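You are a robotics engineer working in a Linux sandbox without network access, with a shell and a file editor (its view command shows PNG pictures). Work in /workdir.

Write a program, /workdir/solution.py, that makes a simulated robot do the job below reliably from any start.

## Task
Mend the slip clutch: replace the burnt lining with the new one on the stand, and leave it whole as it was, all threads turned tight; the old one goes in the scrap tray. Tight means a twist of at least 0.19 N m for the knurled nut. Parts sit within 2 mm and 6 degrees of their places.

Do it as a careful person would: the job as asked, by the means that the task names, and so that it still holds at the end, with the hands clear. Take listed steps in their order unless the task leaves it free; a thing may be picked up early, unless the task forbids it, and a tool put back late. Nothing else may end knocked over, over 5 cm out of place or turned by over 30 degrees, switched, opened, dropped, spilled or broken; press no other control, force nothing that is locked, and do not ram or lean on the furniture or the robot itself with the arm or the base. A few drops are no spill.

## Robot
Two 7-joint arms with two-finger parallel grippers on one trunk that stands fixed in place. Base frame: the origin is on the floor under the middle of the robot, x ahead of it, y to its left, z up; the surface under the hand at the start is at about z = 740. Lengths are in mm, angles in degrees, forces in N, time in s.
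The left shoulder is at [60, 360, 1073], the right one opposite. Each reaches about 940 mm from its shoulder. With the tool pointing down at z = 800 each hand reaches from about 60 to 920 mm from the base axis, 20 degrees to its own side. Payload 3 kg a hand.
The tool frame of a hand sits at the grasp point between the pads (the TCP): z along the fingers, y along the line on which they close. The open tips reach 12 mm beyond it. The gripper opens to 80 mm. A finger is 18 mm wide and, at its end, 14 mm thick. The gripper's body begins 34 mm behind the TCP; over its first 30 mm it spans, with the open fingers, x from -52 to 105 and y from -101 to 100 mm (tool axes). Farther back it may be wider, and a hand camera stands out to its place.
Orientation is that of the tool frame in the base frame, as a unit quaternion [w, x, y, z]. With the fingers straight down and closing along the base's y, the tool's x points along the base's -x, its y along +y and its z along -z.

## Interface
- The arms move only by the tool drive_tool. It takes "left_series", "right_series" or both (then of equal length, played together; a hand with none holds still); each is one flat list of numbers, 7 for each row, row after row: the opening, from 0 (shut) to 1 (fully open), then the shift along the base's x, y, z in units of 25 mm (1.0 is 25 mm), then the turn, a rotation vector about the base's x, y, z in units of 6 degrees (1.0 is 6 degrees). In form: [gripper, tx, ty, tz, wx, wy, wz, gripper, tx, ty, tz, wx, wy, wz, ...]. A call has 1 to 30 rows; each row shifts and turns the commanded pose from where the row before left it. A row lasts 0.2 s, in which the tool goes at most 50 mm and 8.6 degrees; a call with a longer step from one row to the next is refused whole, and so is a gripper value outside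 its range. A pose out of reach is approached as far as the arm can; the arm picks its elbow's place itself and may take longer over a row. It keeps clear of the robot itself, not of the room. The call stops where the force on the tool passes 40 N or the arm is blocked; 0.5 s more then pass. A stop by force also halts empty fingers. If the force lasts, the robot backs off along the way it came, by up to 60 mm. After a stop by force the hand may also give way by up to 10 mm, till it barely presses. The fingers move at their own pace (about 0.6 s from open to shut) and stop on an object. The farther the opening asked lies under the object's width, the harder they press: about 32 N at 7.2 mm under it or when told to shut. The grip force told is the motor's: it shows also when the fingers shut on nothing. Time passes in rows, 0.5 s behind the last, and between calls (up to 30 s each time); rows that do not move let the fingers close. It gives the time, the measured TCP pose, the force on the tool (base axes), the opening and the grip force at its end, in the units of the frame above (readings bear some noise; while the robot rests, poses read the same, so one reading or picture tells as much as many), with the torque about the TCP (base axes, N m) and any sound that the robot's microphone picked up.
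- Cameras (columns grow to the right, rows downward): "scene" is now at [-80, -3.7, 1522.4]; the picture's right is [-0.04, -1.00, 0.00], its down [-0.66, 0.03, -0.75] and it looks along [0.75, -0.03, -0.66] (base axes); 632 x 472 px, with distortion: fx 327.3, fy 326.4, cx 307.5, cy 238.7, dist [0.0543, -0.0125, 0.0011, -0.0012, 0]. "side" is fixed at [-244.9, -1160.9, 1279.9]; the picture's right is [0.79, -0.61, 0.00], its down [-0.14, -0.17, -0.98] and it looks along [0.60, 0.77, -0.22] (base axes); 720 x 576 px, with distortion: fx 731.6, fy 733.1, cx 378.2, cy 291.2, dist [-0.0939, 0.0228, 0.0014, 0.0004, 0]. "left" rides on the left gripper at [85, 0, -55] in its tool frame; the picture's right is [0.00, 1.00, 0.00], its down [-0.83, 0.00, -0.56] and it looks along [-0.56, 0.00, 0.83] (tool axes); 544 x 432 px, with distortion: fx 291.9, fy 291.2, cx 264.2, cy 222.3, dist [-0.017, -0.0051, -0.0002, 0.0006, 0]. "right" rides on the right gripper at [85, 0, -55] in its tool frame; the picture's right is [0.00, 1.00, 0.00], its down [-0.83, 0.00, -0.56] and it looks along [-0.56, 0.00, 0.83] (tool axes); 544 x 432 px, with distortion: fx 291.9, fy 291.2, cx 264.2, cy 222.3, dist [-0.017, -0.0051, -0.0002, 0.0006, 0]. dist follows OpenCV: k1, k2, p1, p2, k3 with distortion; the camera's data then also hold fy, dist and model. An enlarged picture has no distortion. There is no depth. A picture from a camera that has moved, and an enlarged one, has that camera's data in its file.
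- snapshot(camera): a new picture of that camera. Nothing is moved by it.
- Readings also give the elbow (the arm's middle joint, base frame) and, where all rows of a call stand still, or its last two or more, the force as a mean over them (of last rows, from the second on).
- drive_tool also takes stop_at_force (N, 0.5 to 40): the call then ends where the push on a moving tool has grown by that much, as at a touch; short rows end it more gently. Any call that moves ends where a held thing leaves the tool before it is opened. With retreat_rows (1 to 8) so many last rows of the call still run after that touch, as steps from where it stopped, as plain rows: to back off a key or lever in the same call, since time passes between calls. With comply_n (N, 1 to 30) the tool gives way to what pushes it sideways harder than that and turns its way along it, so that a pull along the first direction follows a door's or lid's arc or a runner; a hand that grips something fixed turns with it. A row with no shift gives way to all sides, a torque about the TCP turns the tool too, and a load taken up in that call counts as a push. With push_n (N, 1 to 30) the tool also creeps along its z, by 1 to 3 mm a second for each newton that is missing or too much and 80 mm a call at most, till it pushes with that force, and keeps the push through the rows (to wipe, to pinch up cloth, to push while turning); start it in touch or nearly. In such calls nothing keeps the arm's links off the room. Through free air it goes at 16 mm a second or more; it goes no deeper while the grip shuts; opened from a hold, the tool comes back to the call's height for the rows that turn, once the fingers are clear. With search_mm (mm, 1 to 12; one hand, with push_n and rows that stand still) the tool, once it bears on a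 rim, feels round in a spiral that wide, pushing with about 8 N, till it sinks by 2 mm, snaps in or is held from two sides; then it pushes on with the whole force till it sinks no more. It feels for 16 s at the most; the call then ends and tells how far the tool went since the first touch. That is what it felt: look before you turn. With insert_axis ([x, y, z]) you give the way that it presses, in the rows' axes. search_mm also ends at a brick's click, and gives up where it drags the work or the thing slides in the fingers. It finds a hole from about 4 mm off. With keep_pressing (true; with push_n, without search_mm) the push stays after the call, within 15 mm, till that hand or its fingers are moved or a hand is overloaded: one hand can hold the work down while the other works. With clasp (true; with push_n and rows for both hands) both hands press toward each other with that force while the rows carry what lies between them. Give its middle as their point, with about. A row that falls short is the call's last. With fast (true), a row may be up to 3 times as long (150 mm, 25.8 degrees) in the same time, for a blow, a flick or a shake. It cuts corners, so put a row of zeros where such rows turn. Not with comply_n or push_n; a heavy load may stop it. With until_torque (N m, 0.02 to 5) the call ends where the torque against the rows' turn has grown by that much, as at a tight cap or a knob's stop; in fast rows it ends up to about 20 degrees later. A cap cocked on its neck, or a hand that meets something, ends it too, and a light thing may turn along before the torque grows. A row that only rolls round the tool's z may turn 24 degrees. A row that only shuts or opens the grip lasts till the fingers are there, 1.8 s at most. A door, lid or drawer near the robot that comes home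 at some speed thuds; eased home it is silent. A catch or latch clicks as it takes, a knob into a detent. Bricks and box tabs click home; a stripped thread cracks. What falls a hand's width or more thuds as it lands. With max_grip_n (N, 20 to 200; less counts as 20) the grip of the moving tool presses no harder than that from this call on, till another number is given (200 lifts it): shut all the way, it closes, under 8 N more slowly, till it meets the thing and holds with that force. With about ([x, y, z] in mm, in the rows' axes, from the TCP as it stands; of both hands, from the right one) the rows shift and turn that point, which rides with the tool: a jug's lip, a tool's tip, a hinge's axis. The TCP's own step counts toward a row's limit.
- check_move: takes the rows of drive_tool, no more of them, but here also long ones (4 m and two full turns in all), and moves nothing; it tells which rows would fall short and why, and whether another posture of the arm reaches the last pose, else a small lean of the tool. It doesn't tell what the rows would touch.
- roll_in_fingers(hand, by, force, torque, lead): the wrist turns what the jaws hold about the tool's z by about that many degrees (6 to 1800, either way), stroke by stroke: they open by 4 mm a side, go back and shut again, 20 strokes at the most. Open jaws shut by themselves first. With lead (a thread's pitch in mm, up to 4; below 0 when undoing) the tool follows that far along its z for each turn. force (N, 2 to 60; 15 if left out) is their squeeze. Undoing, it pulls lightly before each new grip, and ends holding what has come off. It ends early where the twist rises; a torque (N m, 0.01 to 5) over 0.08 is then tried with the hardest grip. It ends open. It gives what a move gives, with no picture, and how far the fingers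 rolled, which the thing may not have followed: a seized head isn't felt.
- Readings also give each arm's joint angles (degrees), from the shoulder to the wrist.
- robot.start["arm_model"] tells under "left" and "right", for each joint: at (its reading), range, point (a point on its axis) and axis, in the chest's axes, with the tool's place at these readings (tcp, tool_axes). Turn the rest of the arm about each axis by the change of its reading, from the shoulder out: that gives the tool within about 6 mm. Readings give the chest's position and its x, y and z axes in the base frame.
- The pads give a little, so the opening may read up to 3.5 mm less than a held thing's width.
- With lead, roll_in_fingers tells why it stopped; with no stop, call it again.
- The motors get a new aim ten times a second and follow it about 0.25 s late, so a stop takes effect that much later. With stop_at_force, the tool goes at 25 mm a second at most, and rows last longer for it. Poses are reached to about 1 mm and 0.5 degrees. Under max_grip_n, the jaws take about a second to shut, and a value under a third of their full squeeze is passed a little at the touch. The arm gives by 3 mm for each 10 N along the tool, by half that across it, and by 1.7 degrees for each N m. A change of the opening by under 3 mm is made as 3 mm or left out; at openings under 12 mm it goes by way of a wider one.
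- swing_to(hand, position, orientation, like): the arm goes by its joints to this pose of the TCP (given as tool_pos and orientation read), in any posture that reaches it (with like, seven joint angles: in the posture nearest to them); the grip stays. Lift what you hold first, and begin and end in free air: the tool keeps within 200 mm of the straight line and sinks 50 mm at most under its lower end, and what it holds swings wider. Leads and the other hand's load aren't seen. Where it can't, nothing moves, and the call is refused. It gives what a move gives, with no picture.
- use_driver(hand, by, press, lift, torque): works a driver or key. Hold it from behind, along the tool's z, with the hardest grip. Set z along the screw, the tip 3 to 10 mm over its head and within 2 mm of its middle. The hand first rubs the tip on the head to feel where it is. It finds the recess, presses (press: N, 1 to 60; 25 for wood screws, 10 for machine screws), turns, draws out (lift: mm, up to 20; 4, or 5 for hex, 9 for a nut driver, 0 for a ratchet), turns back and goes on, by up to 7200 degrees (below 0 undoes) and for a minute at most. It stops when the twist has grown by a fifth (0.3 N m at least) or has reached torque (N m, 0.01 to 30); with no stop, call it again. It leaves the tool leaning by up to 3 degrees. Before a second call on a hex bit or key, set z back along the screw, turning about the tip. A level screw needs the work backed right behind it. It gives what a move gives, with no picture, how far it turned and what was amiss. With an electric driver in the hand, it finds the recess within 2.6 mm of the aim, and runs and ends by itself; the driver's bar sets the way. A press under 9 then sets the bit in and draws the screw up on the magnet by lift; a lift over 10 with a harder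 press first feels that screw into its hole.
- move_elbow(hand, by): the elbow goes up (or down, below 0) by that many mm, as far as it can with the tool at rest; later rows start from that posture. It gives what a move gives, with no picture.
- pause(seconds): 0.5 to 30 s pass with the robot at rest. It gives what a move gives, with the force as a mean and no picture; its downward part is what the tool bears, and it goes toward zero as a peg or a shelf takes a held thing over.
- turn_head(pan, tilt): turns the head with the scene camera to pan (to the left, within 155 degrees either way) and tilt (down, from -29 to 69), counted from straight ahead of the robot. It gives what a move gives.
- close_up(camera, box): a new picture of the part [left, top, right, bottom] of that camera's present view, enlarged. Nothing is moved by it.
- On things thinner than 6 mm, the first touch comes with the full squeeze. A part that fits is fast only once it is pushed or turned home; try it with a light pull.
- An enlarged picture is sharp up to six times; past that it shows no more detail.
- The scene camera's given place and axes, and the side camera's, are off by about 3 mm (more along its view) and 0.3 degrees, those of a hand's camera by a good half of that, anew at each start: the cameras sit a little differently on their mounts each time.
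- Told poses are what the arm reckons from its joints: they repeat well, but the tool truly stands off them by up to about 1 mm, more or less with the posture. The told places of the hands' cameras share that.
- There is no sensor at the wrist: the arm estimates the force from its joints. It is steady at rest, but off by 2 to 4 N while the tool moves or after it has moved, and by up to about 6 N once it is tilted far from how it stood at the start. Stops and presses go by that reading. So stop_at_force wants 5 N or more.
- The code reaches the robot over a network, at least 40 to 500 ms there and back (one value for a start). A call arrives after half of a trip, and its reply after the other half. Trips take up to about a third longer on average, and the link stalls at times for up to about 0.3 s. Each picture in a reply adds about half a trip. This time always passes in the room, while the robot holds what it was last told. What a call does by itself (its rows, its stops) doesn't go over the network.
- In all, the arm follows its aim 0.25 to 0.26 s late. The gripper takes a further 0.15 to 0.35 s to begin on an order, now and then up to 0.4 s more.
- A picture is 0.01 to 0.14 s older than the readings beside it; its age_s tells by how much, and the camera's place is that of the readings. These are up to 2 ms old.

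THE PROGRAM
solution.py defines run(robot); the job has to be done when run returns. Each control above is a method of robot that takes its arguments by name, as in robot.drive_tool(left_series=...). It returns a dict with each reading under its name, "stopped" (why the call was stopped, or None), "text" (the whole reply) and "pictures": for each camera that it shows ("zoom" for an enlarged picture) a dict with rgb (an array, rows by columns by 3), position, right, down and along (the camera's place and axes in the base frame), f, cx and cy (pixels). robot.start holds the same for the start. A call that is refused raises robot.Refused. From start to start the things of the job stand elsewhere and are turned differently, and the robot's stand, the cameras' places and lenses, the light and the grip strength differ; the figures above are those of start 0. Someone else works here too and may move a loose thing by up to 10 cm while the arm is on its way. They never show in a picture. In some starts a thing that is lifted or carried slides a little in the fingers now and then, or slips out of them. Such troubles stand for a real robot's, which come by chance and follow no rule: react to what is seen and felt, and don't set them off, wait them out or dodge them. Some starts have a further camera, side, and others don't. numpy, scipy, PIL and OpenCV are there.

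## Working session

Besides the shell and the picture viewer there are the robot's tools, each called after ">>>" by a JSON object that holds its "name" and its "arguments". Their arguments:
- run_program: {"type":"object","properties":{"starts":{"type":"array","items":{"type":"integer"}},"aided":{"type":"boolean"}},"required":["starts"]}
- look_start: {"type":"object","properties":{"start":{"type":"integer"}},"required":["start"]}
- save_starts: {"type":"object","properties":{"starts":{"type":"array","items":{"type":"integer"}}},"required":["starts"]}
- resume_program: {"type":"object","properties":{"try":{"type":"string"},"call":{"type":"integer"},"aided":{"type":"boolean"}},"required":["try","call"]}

Start 0 reads:
clock: 0.0
left_tool_pos: [483.6, 301.2, 1112.8]
left_orientation: [0.0, 0.0, 1.0, 0.0]
left_ft_force: [0.0, 0.0, 0.0]
left_wrist_torque: [0.0, 0.0, 0.0]
left_finger_gap: 79.9
left_grip_force: 0.1
left_joint angles: [3.1, -22.7, 4.3, 136.0, 1.8, 66.6, 6.3]
left_elbow: [14.1, 356.2, 1396.0]
right_tool_pos: [651.6, -204.5, 1100.7]
right_orientation: [0.0, -0.001, 1.0, 0.0]
right_ft_force: [0.0, 0.0, 0.0]
right_wrist_torque: [0.0, 0.0, 0.0]
right_finger_gap: 79.9
right_grip_force: 0.0
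right_joint angles: [10.5, 9.9, 4.6, 101.3, -0.8, 68.7, 15.2]
right_elbow: [192.1, -328.9, 1369.9]
chest position: [-0.2, -0.1, 1073.1]
chest axes: [[1.0, 0.0004, 0.0], [-0.0004, 1.0, 0.0], [0.0, 0.0, 1.0]]
head pan, tilt: [-2.5, 41.3]
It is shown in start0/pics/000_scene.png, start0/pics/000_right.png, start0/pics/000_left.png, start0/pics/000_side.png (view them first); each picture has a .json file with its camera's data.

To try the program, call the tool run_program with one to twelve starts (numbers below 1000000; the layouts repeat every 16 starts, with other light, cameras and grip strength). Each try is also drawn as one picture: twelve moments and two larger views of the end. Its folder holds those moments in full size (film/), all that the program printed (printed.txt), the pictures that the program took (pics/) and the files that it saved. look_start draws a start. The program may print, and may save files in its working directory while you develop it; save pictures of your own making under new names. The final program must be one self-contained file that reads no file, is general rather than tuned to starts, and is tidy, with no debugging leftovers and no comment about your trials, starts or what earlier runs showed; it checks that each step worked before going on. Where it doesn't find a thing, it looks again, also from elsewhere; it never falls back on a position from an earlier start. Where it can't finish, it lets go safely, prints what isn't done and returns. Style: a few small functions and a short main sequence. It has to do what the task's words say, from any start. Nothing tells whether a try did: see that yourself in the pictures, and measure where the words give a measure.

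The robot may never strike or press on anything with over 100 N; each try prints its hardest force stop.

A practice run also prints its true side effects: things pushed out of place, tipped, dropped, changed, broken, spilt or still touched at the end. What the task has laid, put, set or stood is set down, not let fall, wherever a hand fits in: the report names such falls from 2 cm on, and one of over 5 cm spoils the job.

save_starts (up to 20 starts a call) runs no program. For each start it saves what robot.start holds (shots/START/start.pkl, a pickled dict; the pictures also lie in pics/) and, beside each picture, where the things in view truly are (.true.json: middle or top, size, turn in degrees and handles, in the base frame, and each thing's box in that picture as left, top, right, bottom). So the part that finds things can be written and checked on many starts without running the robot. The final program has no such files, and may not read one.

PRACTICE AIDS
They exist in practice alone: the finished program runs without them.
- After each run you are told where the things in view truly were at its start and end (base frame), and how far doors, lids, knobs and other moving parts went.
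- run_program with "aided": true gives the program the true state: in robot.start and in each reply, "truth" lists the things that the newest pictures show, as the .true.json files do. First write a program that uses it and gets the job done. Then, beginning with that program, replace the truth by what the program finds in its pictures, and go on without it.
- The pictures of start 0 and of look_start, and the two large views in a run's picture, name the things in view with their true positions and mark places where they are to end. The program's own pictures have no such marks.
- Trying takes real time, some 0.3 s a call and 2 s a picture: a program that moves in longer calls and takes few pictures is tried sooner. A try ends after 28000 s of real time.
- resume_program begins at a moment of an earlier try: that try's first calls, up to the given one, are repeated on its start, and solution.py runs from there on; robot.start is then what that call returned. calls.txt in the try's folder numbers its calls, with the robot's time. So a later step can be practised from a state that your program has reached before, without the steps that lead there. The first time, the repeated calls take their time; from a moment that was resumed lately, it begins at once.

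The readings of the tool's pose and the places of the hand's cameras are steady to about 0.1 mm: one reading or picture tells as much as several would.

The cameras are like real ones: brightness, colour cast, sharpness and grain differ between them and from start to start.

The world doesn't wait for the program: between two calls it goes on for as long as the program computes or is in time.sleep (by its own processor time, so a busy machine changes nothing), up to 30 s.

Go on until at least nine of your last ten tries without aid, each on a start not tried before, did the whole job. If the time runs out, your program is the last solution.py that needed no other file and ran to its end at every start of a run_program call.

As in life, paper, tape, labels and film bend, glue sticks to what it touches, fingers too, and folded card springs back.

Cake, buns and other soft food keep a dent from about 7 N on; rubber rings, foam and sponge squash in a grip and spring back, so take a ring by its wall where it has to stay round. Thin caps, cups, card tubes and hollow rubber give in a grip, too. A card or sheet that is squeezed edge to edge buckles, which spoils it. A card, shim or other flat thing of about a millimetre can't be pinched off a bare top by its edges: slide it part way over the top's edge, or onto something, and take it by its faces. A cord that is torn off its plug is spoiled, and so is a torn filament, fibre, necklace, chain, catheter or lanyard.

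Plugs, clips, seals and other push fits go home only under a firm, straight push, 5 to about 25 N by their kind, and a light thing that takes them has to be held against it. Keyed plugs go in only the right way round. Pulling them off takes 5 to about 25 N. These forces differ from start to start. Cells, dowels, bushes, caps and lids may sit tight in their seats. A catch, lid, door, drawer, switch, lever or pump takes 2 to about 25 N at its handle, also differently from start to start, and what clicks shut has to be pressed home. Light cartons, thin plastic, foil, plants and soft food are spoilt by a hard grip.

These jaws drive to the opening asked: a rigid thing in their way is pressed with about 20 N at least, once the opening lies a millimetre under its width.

```bash
cd /workdir && ls -laR . | head -50 && cat start0/pics/*.json
```

```text
.:
total 16
drwxr-xr-x  4 agent agent 4096 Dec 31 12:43 .
drwxr-xr-x 22 root  root  4096 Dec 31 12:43 ..
drwxr-xr-x  2 agent agent 4096 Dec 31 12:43 pics
drwxr-xr-x  3 agent agent 4096 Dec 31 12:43 start0

./pics:
total 8
drwxr-xr-x 2 agent agent 4096 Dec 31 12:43 .
drwxr-xr-x 4 agent agent 4096 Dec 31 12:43 ..

./start0:
total 12
drwxr-xr-x 3 agent agent 4096 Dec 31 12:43 .
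drwxr-xr-x 4 agent agent 4096 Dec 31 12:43 ..
drwxr-xr-x 2 agent agent 4096 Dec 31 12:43 pics

./start0/pics:
total 1520
drwxr-xr-x 2 agent agent   4096 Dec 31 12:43 .
drwxr-xr-x 3 agent agent   4096 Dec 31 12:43 ..
-rw-r--r-- 1 agent agent    273 Jan  1  1970 000_left.json
-rw-r--r-- 1 agent agent 281963 Jan  1  1970 000_left.png
-rw-r--r-- 1 agent agent    272 Jan  1  1970 000_right.json
-rw-r--r-- 1 agent agent 277043 Jan  1  1970 000_right.png
-rw-r--r-- 1 agent agent    275 Jan  1  1970 000_scene.json
-rw-r--r-- 1 agent agent 377276 Jan  1  1970 000_scene.png
-rw-r--r-- 1 agent agent    275 Jan  1  1970 000_side.json
-rw-r--r-- 1 agent agent 587584 Jan  1  1970 000_side.png
{"position": [398.2, 302.2, 1168.0], "right": [0.0009, 1.0, -0.0014], "down": [0.8269, 0.0001, 0.5624], "along": [0.5624, -0.0017, -0.8269], "f": 291.9, "cx": 264.2, "cy": 222.3, "fy": 291.2, "dist": [-0.017, -0.0051, -0.0002, 0.0006, 0], "model": "radial", "age_s": 0.025}{"position": [566.1, -203.8, 1154.7], "right": [-0.0006, 1.0, -0.0004], "down": [0.8265, 0.0007, 0.5629], "along": [0.5629, -0.0, -0.8265], "f": 291.9, "cx": 264.2, "cy": 222.3, "fy": 291.2, "dist": [-0.017, -0.0051, -0.0002, 0.0006, 0], "model": "radial", "age_s": 0.034}{"position": [-80.0, -3.7, 1522.4], "right": [-0.0434, -0.9991, 0.0], "down": [-0.6593, 0.0286, -0.7514], "along": [0.7507, -0.0326, -0.6599], "f": 327.3, "cx": 307.5, "cy": 238.7, "fy": 326.4, "dist": [0.0543, -0.0125, 0.0011, -0.0012, 0], "model": "radial", "age_s": 0.056}{"position": [-244.9, -1160.9, 1279.9], "right": [0.7908, -0.6121, 0.0], "down": [-0.1352, -0.1747, -0.9753], "along": [0.597, 0.7712, -0.2209], "f": 731.6, "cx": 378.2, "cy": 291.2, "fy": 733.1, "dist": [-0.0939, 0.0228, 0.0014, 0.0004, 0], "model": "radial", "age_s": 0.04}
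```

View /workdir/start0/pics/000_scene.png

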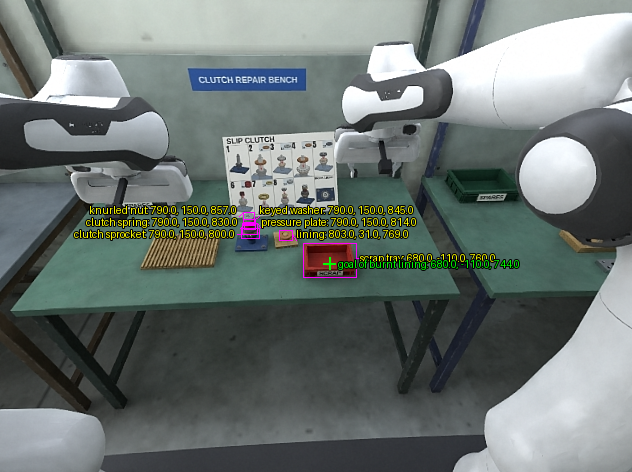

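View /workdir/start0/pics/000_right.png

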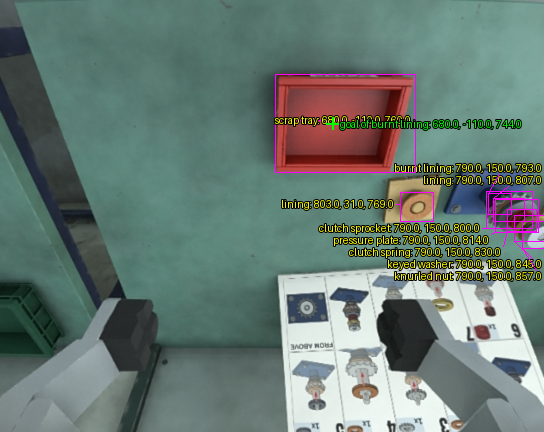

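View /workdir/start0/pics/000_left.png

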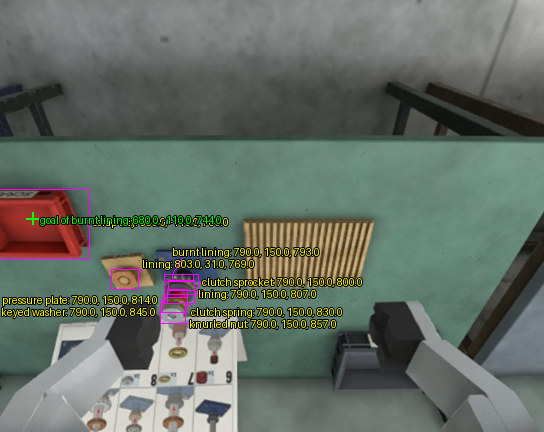

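View /workdir/start0/pics/000_side.png

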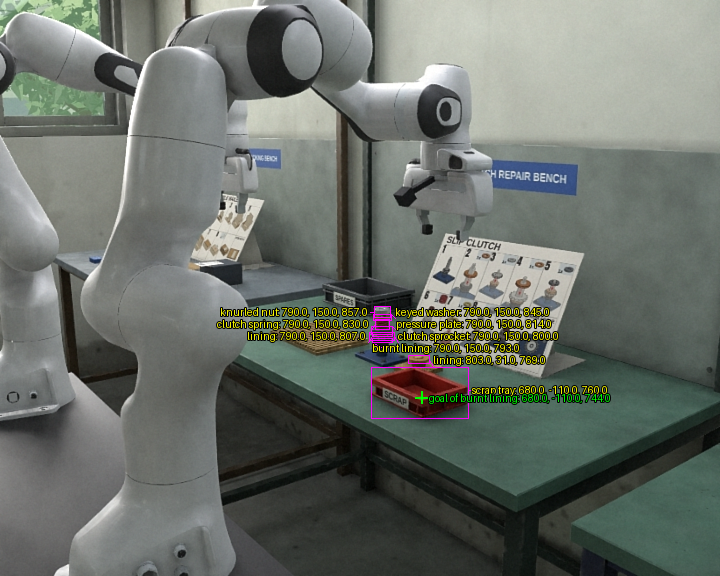

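>>> {"name": "save_starts", "arguments": {"starts": [0,1,2,3,4,5,6,7,8,9,10,11,12,13,14,15]}}

```text
shots/0: start.pkl, pics/000_scene.true.json, pics/000_right.true.json, pics/000_left.true.json, pics/000_side.true.json
shots/1: start.pkl, pics/000_scene.true.json, pics/000_right.true.json, pics/000_left.true.json, pics/000_side.true.json
shots/2: start.pkl, pics/000_scene.true.json, pics/000_right.true.json, pics/000_left.true.json, pics/000_side.true.json
shots/3: start.pkl, pics/000_scene.true.json, pics/000_right.true.json, pics/000_left.true.json, pics/000_side.true.json
shots/4: start.pkl, pics/000_scene.true.json, pics/000_right.true.json, pics/000_left.true.json, pics/000_side.true.json
shots/5: start.pkl, pics/000_scene.true.json, pics/000_right.true.json, pics/000_left.true.json, pics/000_side.true.json
shots/6: start.pkl, pics/000_scene.true.json, pics/000_right.true.json, pics/000_left.true.json, pics/000_side.true.json
shots/7: start.pkl, pics/000_scene.true.json, pics/000_right.true.json, pics/000_left.true.json, pics/000_side.true.json
shots/8: start.pkl, pics/000_scene.true.json, pics/000_right.true.json, pics/000_left.true.json, pics/000_side.true.json
shots/9: start.pkl, pics/000_scene.true.json, pics/000_right.true.json, pics/000_left.true.json, pics/000_side.true.json
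shots/10: start.pkl, pics/000_scene.true.json, pics/000_right.true.json, pics/000_left.true.json, pics/000_side.true.json
shots/11: start.pkl, pics/000_scene.true.json, pics/000_right.true.json, pics/000_left.true.json, pics/000_side.true.json
shots/12: start.pkl, pics/000_scene.true.json, pics/000_right.true.json, pics/000_left.true.json, pics/000_side.true.json
shots/13: start.pkl, pics/000_scene.true.json, pics/000_right.true.json, pics/000_left.true.json, pics/000_side.true.json
shots/14: start.pkl, pics/000_scene.true.json, pics/000_right.true.json, pics/000_left.true.json, pics/000_side.true.json
shots/15: start.pkl, pics/000_scene.true.json, pics/000_right.true.json, pics/000_left.true.json, pics/000_side.true.json
```

```bash
cd /workdir && nproc && free -g && python3 -c "import cv2, scipy, numpy, sys; print(cv2.__version__, scipy.__version__, numpy.__version__, sys.version)"; pip list 2>/dev/null | head -50
```

```text
2
               total        used        free      shared  buff/cache   available
Mem:               3           0           3           0           0           3
Swap:              0           0           0
4.12.0 1.16.1 2.3.5 3.13.15 (main, Aug  5 2026, 12:25:43) [GCC 15.3.0]
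```

```bash
cd /workdir && ls -R shots/0; for c in scene left right side; do echo $c; cat shots/0/pics/000_$c.true.json; echo; done; python3 -c "
import pickle
d=pickle.load(open('shots/0/start.pkl','rb'))
for k,v in d.items():
    if k=='pictures':
        for c,p in v.items(): print(c,{a:(b if a!='rgb' else b.shape) for a,b in p.items()})
    else: print(k,repr(v))
"
```

```text
shots/0:
pics
start.pkl

shots/0/pics:
000_left.json
000_left.png
000_left.true.json
000_right.json
000_right.png
000_right.true.json
000_scene.json
000_scene.png
000_scene.true.json
000_side.json
000_side.png
000_side.true.json
scene
{"time_s": 0.0, "things": [{"name": "lining", "centre": [803.0, 31.0, 769.0], "size": [47.0, 47.0, 6.0], "yaw": -83.0, "tilt": 0, "foot_top_z": [766.0, 772.0], "box": [279, 230, 292, 240]}, {"name": "clutch sprocket", "centre": [790.0, 150.0, 800.0], "size": [60.0, 59.0, 8.0], "yaw": -90.0, "tilt": 0, "foot_top_z": [796.0, 804.0], "box": [241, 228, 259, 238]}, {"name": "lining", "centre": [790.0, 150.0, 807.0], "size": [47.0, 47.0, 6.0], "yaw": -90.0, "tilt": 0, "foot_top_z": [804.0, 810.0]}, {"name": "pressure plate", "centre": [790.0, 150.0, 814.0], "size": [50.0, 50.0, 8.0], "yaw": -90.0, "tilt": 0, "foot_top_z": [810.0, 818.0], "box": [242, 223, 257, 234]}, {"name": "clutch spring", "centre": [790.0, 150.0, 830.0], "size": [32.0, 32.0, 24.0], "yaw": -90.0, "tilt": 0, "foot_top_z": [818.0, 842.0], "box": [244, 224, 255, 229]}, {"name": "keyed washer", "centre": [790.0, 150.0, 845.0], "size": [39.0, 39.0, 6.0], "yaw": -90.0, "tilt": 0, "foot_top_z": [842.0, 848.0], "box": [243, 219, 255, 225]}, {"name": "knurled nut", "centre": [790.0, 150.0, 857.0], "size": [37.0, 37.0, 16.0], "yaw": -90.0, "tilt": 0, "foot_top_z": [849.0, 865.0], "box": [243, 212, 254, 222]},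 {"name": "burnt lining", "centre": [790.0, 150.0, 793.0], "size": [47.0, 47.0, 6.0], "yaw": -90.0, "tilt": 0, "foot_top_z": [790.0, 796.0]}, {"name": "scrap tray", "top": [680.0, -110.0, 744.0], "size": [132.0, 92.0], "yaw": -90.0}, {"name": "scrap tray", "centre": [680.0, -110.0, 760.0], "size": [160.0, 120.0, 40.0], "yaw": -90.0, "tilt": 0, "foot_top_z": [740.0, 780.0], "box": [303, 243, 356, 277]}]}
left
{"time_s": 0.0, "things": [{"name": "lining", "centre": [803.0, 31.0, 769.0], "size": [47.0, 47.0, 6.0], "yaw": -83.0, "tilt": 0, "foot_top_z": [766.0, 772.0], "box": [111, 269, 138, 289]}, {"name": "clutch sprocket", "centre": [790.0, 150.0, 800.0], "size": [60.0, 59.0, 8.0], "yaw": -90.0, "tilt": 0, "foot_top_z": [796.0, 804.0], "box": [164, 274, 198, 294]}, {"name": "lining", "centre": [790.0, 150.0, 807.0], "size": [47.0, 47.0, 6.0], "yaw": -90.0, "tilt": 0, "foot_top_z": [804.0, 810.0], "box": [168, 280, 194, 290]}, {"name": "pressure plate", "centre": [790.0, 150.0, 814.0], "size": [50.0, 50.0, 8.0], "yaw": -90.0, "tilt": 0, "foot_top_z": [810.0, 818.0], "box": [164, 281, 194, 303]}, {"name": "clutch spring", "centre": [790.0, 150.0, 830.0], "size": [32.0, 32.0, 24.0], "yaw": -90.0, "tilt": 0, "foot_top_z": [818.0, 842.0], "box": [167, 289, 187, 303]}, {"name": "keyed washer", "centre": [790.0, 150.0, 845.0], "size": [39.0, 39.0, 6.0], "yaw": -90.0, "tilt": 0, "foot_top_z": [842.0, 848.0], "box": [162, 297, 187, 312]}, {"name": "knurled nut", "centre": [790.0, 150.0, 857.0], "size": [37.0, 37.0, 16.0], "yaw": -90.0, "tilt": 0, "foot_top_z": [849.0, 865.0], "box": [160, 303, 185, 323]}, {"name": "burnt lining", "centre": [790.0, 150.0, 793.0], "size": [47.0, 47.0, 6.0], "yaw": -90.0, "tilt": 0, "foot_top_z": [790.0, 796.0], "box": [172, 274, 193, 280]}, {"name":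 "scrap tray", "top": [680.0, -110.0, 744.0], "size": [132.0, 92.0], "yaw": -90.0}, {"name": "scrap tray", "centre": [680.0, -110.0, 760.0], "size": [160.0, 120.0, 40.0], "yaw": -90.0, "tilt": 0, "foot_top_z": [740.0, 780.0], "box": [-21, 189, 89, 258]}]}
right
{"time_s": 0.0, "things": [{"name": "lining", "centre": [803.0, 31.0, 769.0], "size": [47.0, 47.0, 6.0], "yaw": -83.0, "tilt": 0, "foot_top_z": [766.0, 772.0], "box": [400, 192, 433, 221]}, {"name": "clutch sprocket", "centre": [790.0, 150.0, 800.0], "size": [60.0, 59.0, 8.0], "yaw": -90.0, "tilt": 0, "foot_top_z": [796.0, 804.0], "box": [486, 191, 532, 228]}, {"name": "lining", "centre": [790.0, 150.0, 807.0], "size": [47.0, 47.0, 6.0], "yaw": -90.0, "tilt": 0, "foot_top_z": [804.0, 810.0], "box": [493, 198, 524, 221]}, {"name": "pressure plate", "centre": [790.0, 150.0, 814.0], "size": [50.0, 50.0, 8.0], "yaw": -90.0, "tilt": 0, "foot_top_z": [810.0, 818.0], "box": [495, 199, 538, 232]}, {"name": "clutch spring", "centre": [790.0, 150.0, 830.0], "size": [32.0, 32.0, 24.0], "yaw": -90.0, "tilt": 0, "foot_top_z": [818.0, 842.0], "box": [507, 209, 536, 231]}, {"name": "keyed washer", "centre": [790.0, 150.0, 845.0], "size": [39.0, 39.0, 6.0], "yaw": -90.0, "tilt": 0, "foot_top_z": [842.0, 848.0], "box": [514, 215, 550, 241]}, {"name": "knurled nut", "centre": [790.0, 150.0, 857.0], "size": [37.0, 37.0, 16.0], "yaw": -90.0, "tilt": 0, "foot_top_z": [849.0, 865.0], "box": [522, 221, 550, 248]}, {"name": "burnt lining", "centre": [790.0, 150.0, 793.0], "size": [47.0, 47.0, 6.0], "yaw": -90.0, "tilt": 0, "foot_top_z": [790.0, 796.0], "box": [488, 193, 511, 214]}, {"name": "scrap tray", "top": [680.0, -110.0, 744.0], "size": [132.0, 92.0], "yaw": -90.0}, {"name": "scrap tray", "centre": [680.0, -110.0, 760.0], "size": [160.0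, 120.0, 40.0], "yaw": -90.0, "tilt": 0, "foot_top_z": [740.0, 780.0], "box": [275, 74, 415, 172]}]}
side
{"time_s": 0.0, "things": [{"name": "lining", "centre": [803.0, 31.0, 769.0], "size": [47.0, 47.0, 6.0], "yaw": -83.0, "tilt": 0, "foot_top_z": [766.0, 772.0], "box": [408, 355, 429, 363]}, {"name": "clutch sprocket", "centre": [790.0, 150.0, 800.0], "size": [60.0, 59.0, 8.0], "yaw": -90.0, "tilt": 0, "foot_top_z": [796.0, 804.0], "box": [369, 332, 394, 340]}, {"name": "lining", "centre": [790.0, 150.0, 807.0], "size": [47.0, 47.0, 6.0], "yaw": -90.0, "tilt": 0, "foot_top_z": [804.0, 810.0], "box": [372, 332, 392, 336]}, {"name": "pressure plate", "centre": [790.0, 150.0, 814.0], "size": [50.0, 50.0, 8.0], "yaw": -90.0, "tilt": 0, "foot_top_z": [810.0, 818.0], "box": [371, 326, 392, 334]}, {"name": "clutch spring", "centre": [790.0, 150.0, 830.0], "size": [32.0, 32.0, 24.0], "yaw": -90.0, "tilt": 0, "foot_top_z": [818.0, 842.0], "box": [375, 319, 389, 329]}, {"name": "keyed washer", "centre": [790.0, 150.0, 845.0], "size": [39.0, 39.0, 6.0], "yaw": -90.0, "tilt": 0, "foot_top_z": [842.0, 848.0], "box": [373, 314, 391, 320]}, {"name": "knurled nut", "centre": [790.0, 150.0, 857.0], "size": [37.0, 37.0, 16.0], "yaw": -90.0, "tilt": 0, "foot_top_z": [849.0, 865.0], "box": [374, 306, 390, 317]}, {"name": "burnt lining", "centre": [790.0, 150.0, 793.0], "size": [47.0, 47.0, 6.0], "yaw": -90.0, "tilt": 0, "foot_top_z": [790.0, 796.0], "box": [372, 338, 392, 342]}, {"name": "scrap tray", "top": [680.0, -110.0, 744.0], "size": [132.0, 92.0], "yaw": -90.0}, {"name": "scrap tray", "centre": [680.0, -110.0, 760.0], "size": [160.0, 120.0, 40.0], "yaw": -90.0, "tilt": 0, "foot_top_z": [740.0, 780.0], "box": [371, 367, 468, 418]}]}
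stopped None
text 'clock: 0.0\nleft_tool_pos: [483.6, 301.2, 1112.8]\nleft_orientation: [0.0, 0.0, 1.0, 0.0]\nleft_ft_force: [0.0, 0.0, 0.0]\nleft_wrist_torque: [0.0, 0.0, 0.0]\nleft_finger_gap: 79.9\nleft_grip_force: 0.1\nleft_joint angles: [3.1, -22.7, 4.3, 136.0, 1.8, 66.6, 6.3]\nleft_elbow: [14.1, 356.2, 1396.0]\nright_tool_pos: [651.6, -204.5, 1100.7]\nright_orientation: [0.0, -0.001, 1.0, 0.0]\nright_ft_force: [0.0, 0.0, 0.0]\nright_wrist_torque: [0.0, 0.0, 0.0]\nright_finger_gap: 79.9\nright_grip_force: 0.0\nright_joint angles: [10.5, 9.9, 4.6, 101.3, -0.8, 68.7, 15.2]\nright_elbow: [192.1, -328.9, 1369.9]\nchest position: [-0.2, -0.1, 1073.1]\nchest axes: [[1.0, 0.0004, 0.0], [-0.0004, 1.0, 0.0], [0.0, 0.0, 1.0]]\nhead pan, tilt: [-2.5, 41.3]'
clock 0.0
left_tool_pos [483.6, 301.2, 1112.8]
left_orientation [0.0, 0.0, 1.0, 0.0]
left_ft_force [0.0, 0.0, 0.0]
left_wrist_torque [0.0, 0.0, 0.0]
left_finger_gap 79.9
left_grip_force 0.1
left_joint angles [3.1, -22.7, 4.3, 136.0, 1.8, 66.6, 6.3]
left_elbow [14.1, 356.2, 1396.0]
right_tool_pos [651.6, -204.5, 1100.7]
right_orientation [0.0, -0.001, 1.0, 0.0]
right_ft_force [0.0, 0.0, 0.0]
right_wrist_torque [0.0, 0.0, 0.0]
right_finger_gap 79.9
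right_grip_force 0.0
right_joint angles [10.5, 9.9, 4.6, 101.3, -0.8, 68.7, 15.2]
right_elbow [192.1, -328.9, 1369.9]
chest position [-0.2, -0.1, 1073.1]
chest axes [[1.0, 0.0004, 0.0], [-0.0004, 1.0, 0.0], [0.0, 0.0, 1.0]]
head pan, tilt [-2.5, 41.3]
scene {'position': array([ -80. ,   -3.7, 1522.4]), 'right': array([-0.0434, -0.9991,  0.    ]), 'down': array([-0.6593,  0.0286, -0.7514]), 'along': array([ 0.7507, -0.0326, -0.6599]), 'f': 327.3, 'cx': 307.5, 'cy': 238.7, 'fy': 326.4, 'dist': array([ 0.0543, -0.0125,  0.0011, -0.0012,  0.    ]), 'model': 'radial', 'age_s': 0.056, 'rgb': (472, 632, 3)}
right {'position': array([ 566.1, -203.8, 1154.7]), 'right': array([-6.e-04,  1.e+00, -4.e-04]), 'down': array([8.265e-01, 7.000e-04, 5.629e-01]), 'along': array([ 0.5629, -0.    , -0.8265]), 'f': 291.9, 'cx': 264.2, 'cy': 222.3, 'fy': 291.2, 'dist': array([-0.017 , -0.0051, -0.0002,  0.0006,  0.    ]), 'model': 'radial', 'age_s': 0.034, 'rgb': (432, 544, 3)}
left {'position': array([ 398.2,  302.2, 1168. ]), 'right': array([ 9.0e-04,  1.0e+00, -1.4e-03]), 'down': array([8.269e-01, 1.000e-04, 5.624e-01]), 'along': array([ 0.5624, -0.0017, -0.8269]), 'f': 291.9, 'cx': 264.2, 'cy': 222.3, 'fy': 291.2, 'dist': array([-0.017 , -0.0051, -0.0002,  0.0006,  0.    ]), 'model': 'radial', 'age_s': 0.025, 'rgb': (432, 544, 3)}
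side {'position': array([ -244.9, -1160.9,  1279.9]), 'right': array([ 0.7908, -0.6121,  0.    ]), 'down': array([-0.1352, -0.1747, -0.9753]), 'along': array([ 0.597 ,  0.7712, -0.2209]), 'f': 731.6, 'cx': 378.2, 'cy': 291.2, 'fy': 733.1, 'dist': array([-0.0939,  0.0228,  0.0014,  0.0004,  0.    ]), 'model': 'radial', 'age_s': 0.04, 'rgb': (576, 720, 3)}
arm_model {'left': {'at': [3.13, -22.68, 4.31, 135.98, 1.84, 66.64, 6.35], 'range': [[-164.0, 164.0], [-99.0, 99.0], [-164.0, 164.0], [6.0, 174.0], [-164.0, 164.0], [-33.0, 179.0], [-209.0, 119.0]], 'point': [[60.0, 360.0, 0.0], [60.0, 360.0, 0.0], [-61.7, 366.7, 291.6], [13.8, 356.3, 323.3], [396.4, 310.8, 246.8], [396.4, 310.8, 246.8], [483.8, 301.0, 139.8]], 'axis': [[0.0, 0.0, -1.0], [0.0546, 0.9985, 0.0], [0.385, -0.0211, -0.9227], [0.1238, 0.9919, 0.029], [-0.9124, 0.1023, 0.3963], [0.1112, 0.9938, -0.0005], [-0.0002, 0.0005, 1.0]], 'slides': [False, False, False, False, False, False, False], 'tcp': [483.8, 300.9, 39.8], 'tool_axes': [[-1.0, 0.0006, -0.0002], [0.0006, 1.0, -0.0005], [0.0002, -0.0005, -1.0]]}, 'right': {'at': [10.45, 9.95, 4.58, 101.35, -0.84, 68.71, 15.19], 'range': [[-164.0, 164.0], [-99.0, 99.0], [-164.0, 164.0], [6.0, 174.0], [-164.0, 164.0], [-33.0, 179.0], [-209.0, 119.0]], 'point': [[60.0, -360.0, 0.0], [60.0, -360.0, 0.0], [113.7, -350.1, 311.2], [192.1, -328.9, 297.0], [566.5, -227.9, 234.7], [566.5, -227.9, 234.7], [651.5, -204.7, 127.7]], 'axis': [[0.0, 0.0, 1.0], [-0.1814, 0.9834, 0.0], [0.1699, 0.0313, 0.985], [-0.2582, 0.966, 0.0138], [0.899, 0.2455, -0.3626], [-0.2634, 0.9647, 0.0001], [0.0004, 0.0002, -1.0]], 'slides': [False, False, False, False, False, False, False], 'tcp': [651.5, -204.7, 27.7], 'tool_axes': [[-1.0, -0.0014, -0.0004], [-0.0014, 1.0, 0.0002], [0.0004, 0.0002, -1.0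]]}}
```

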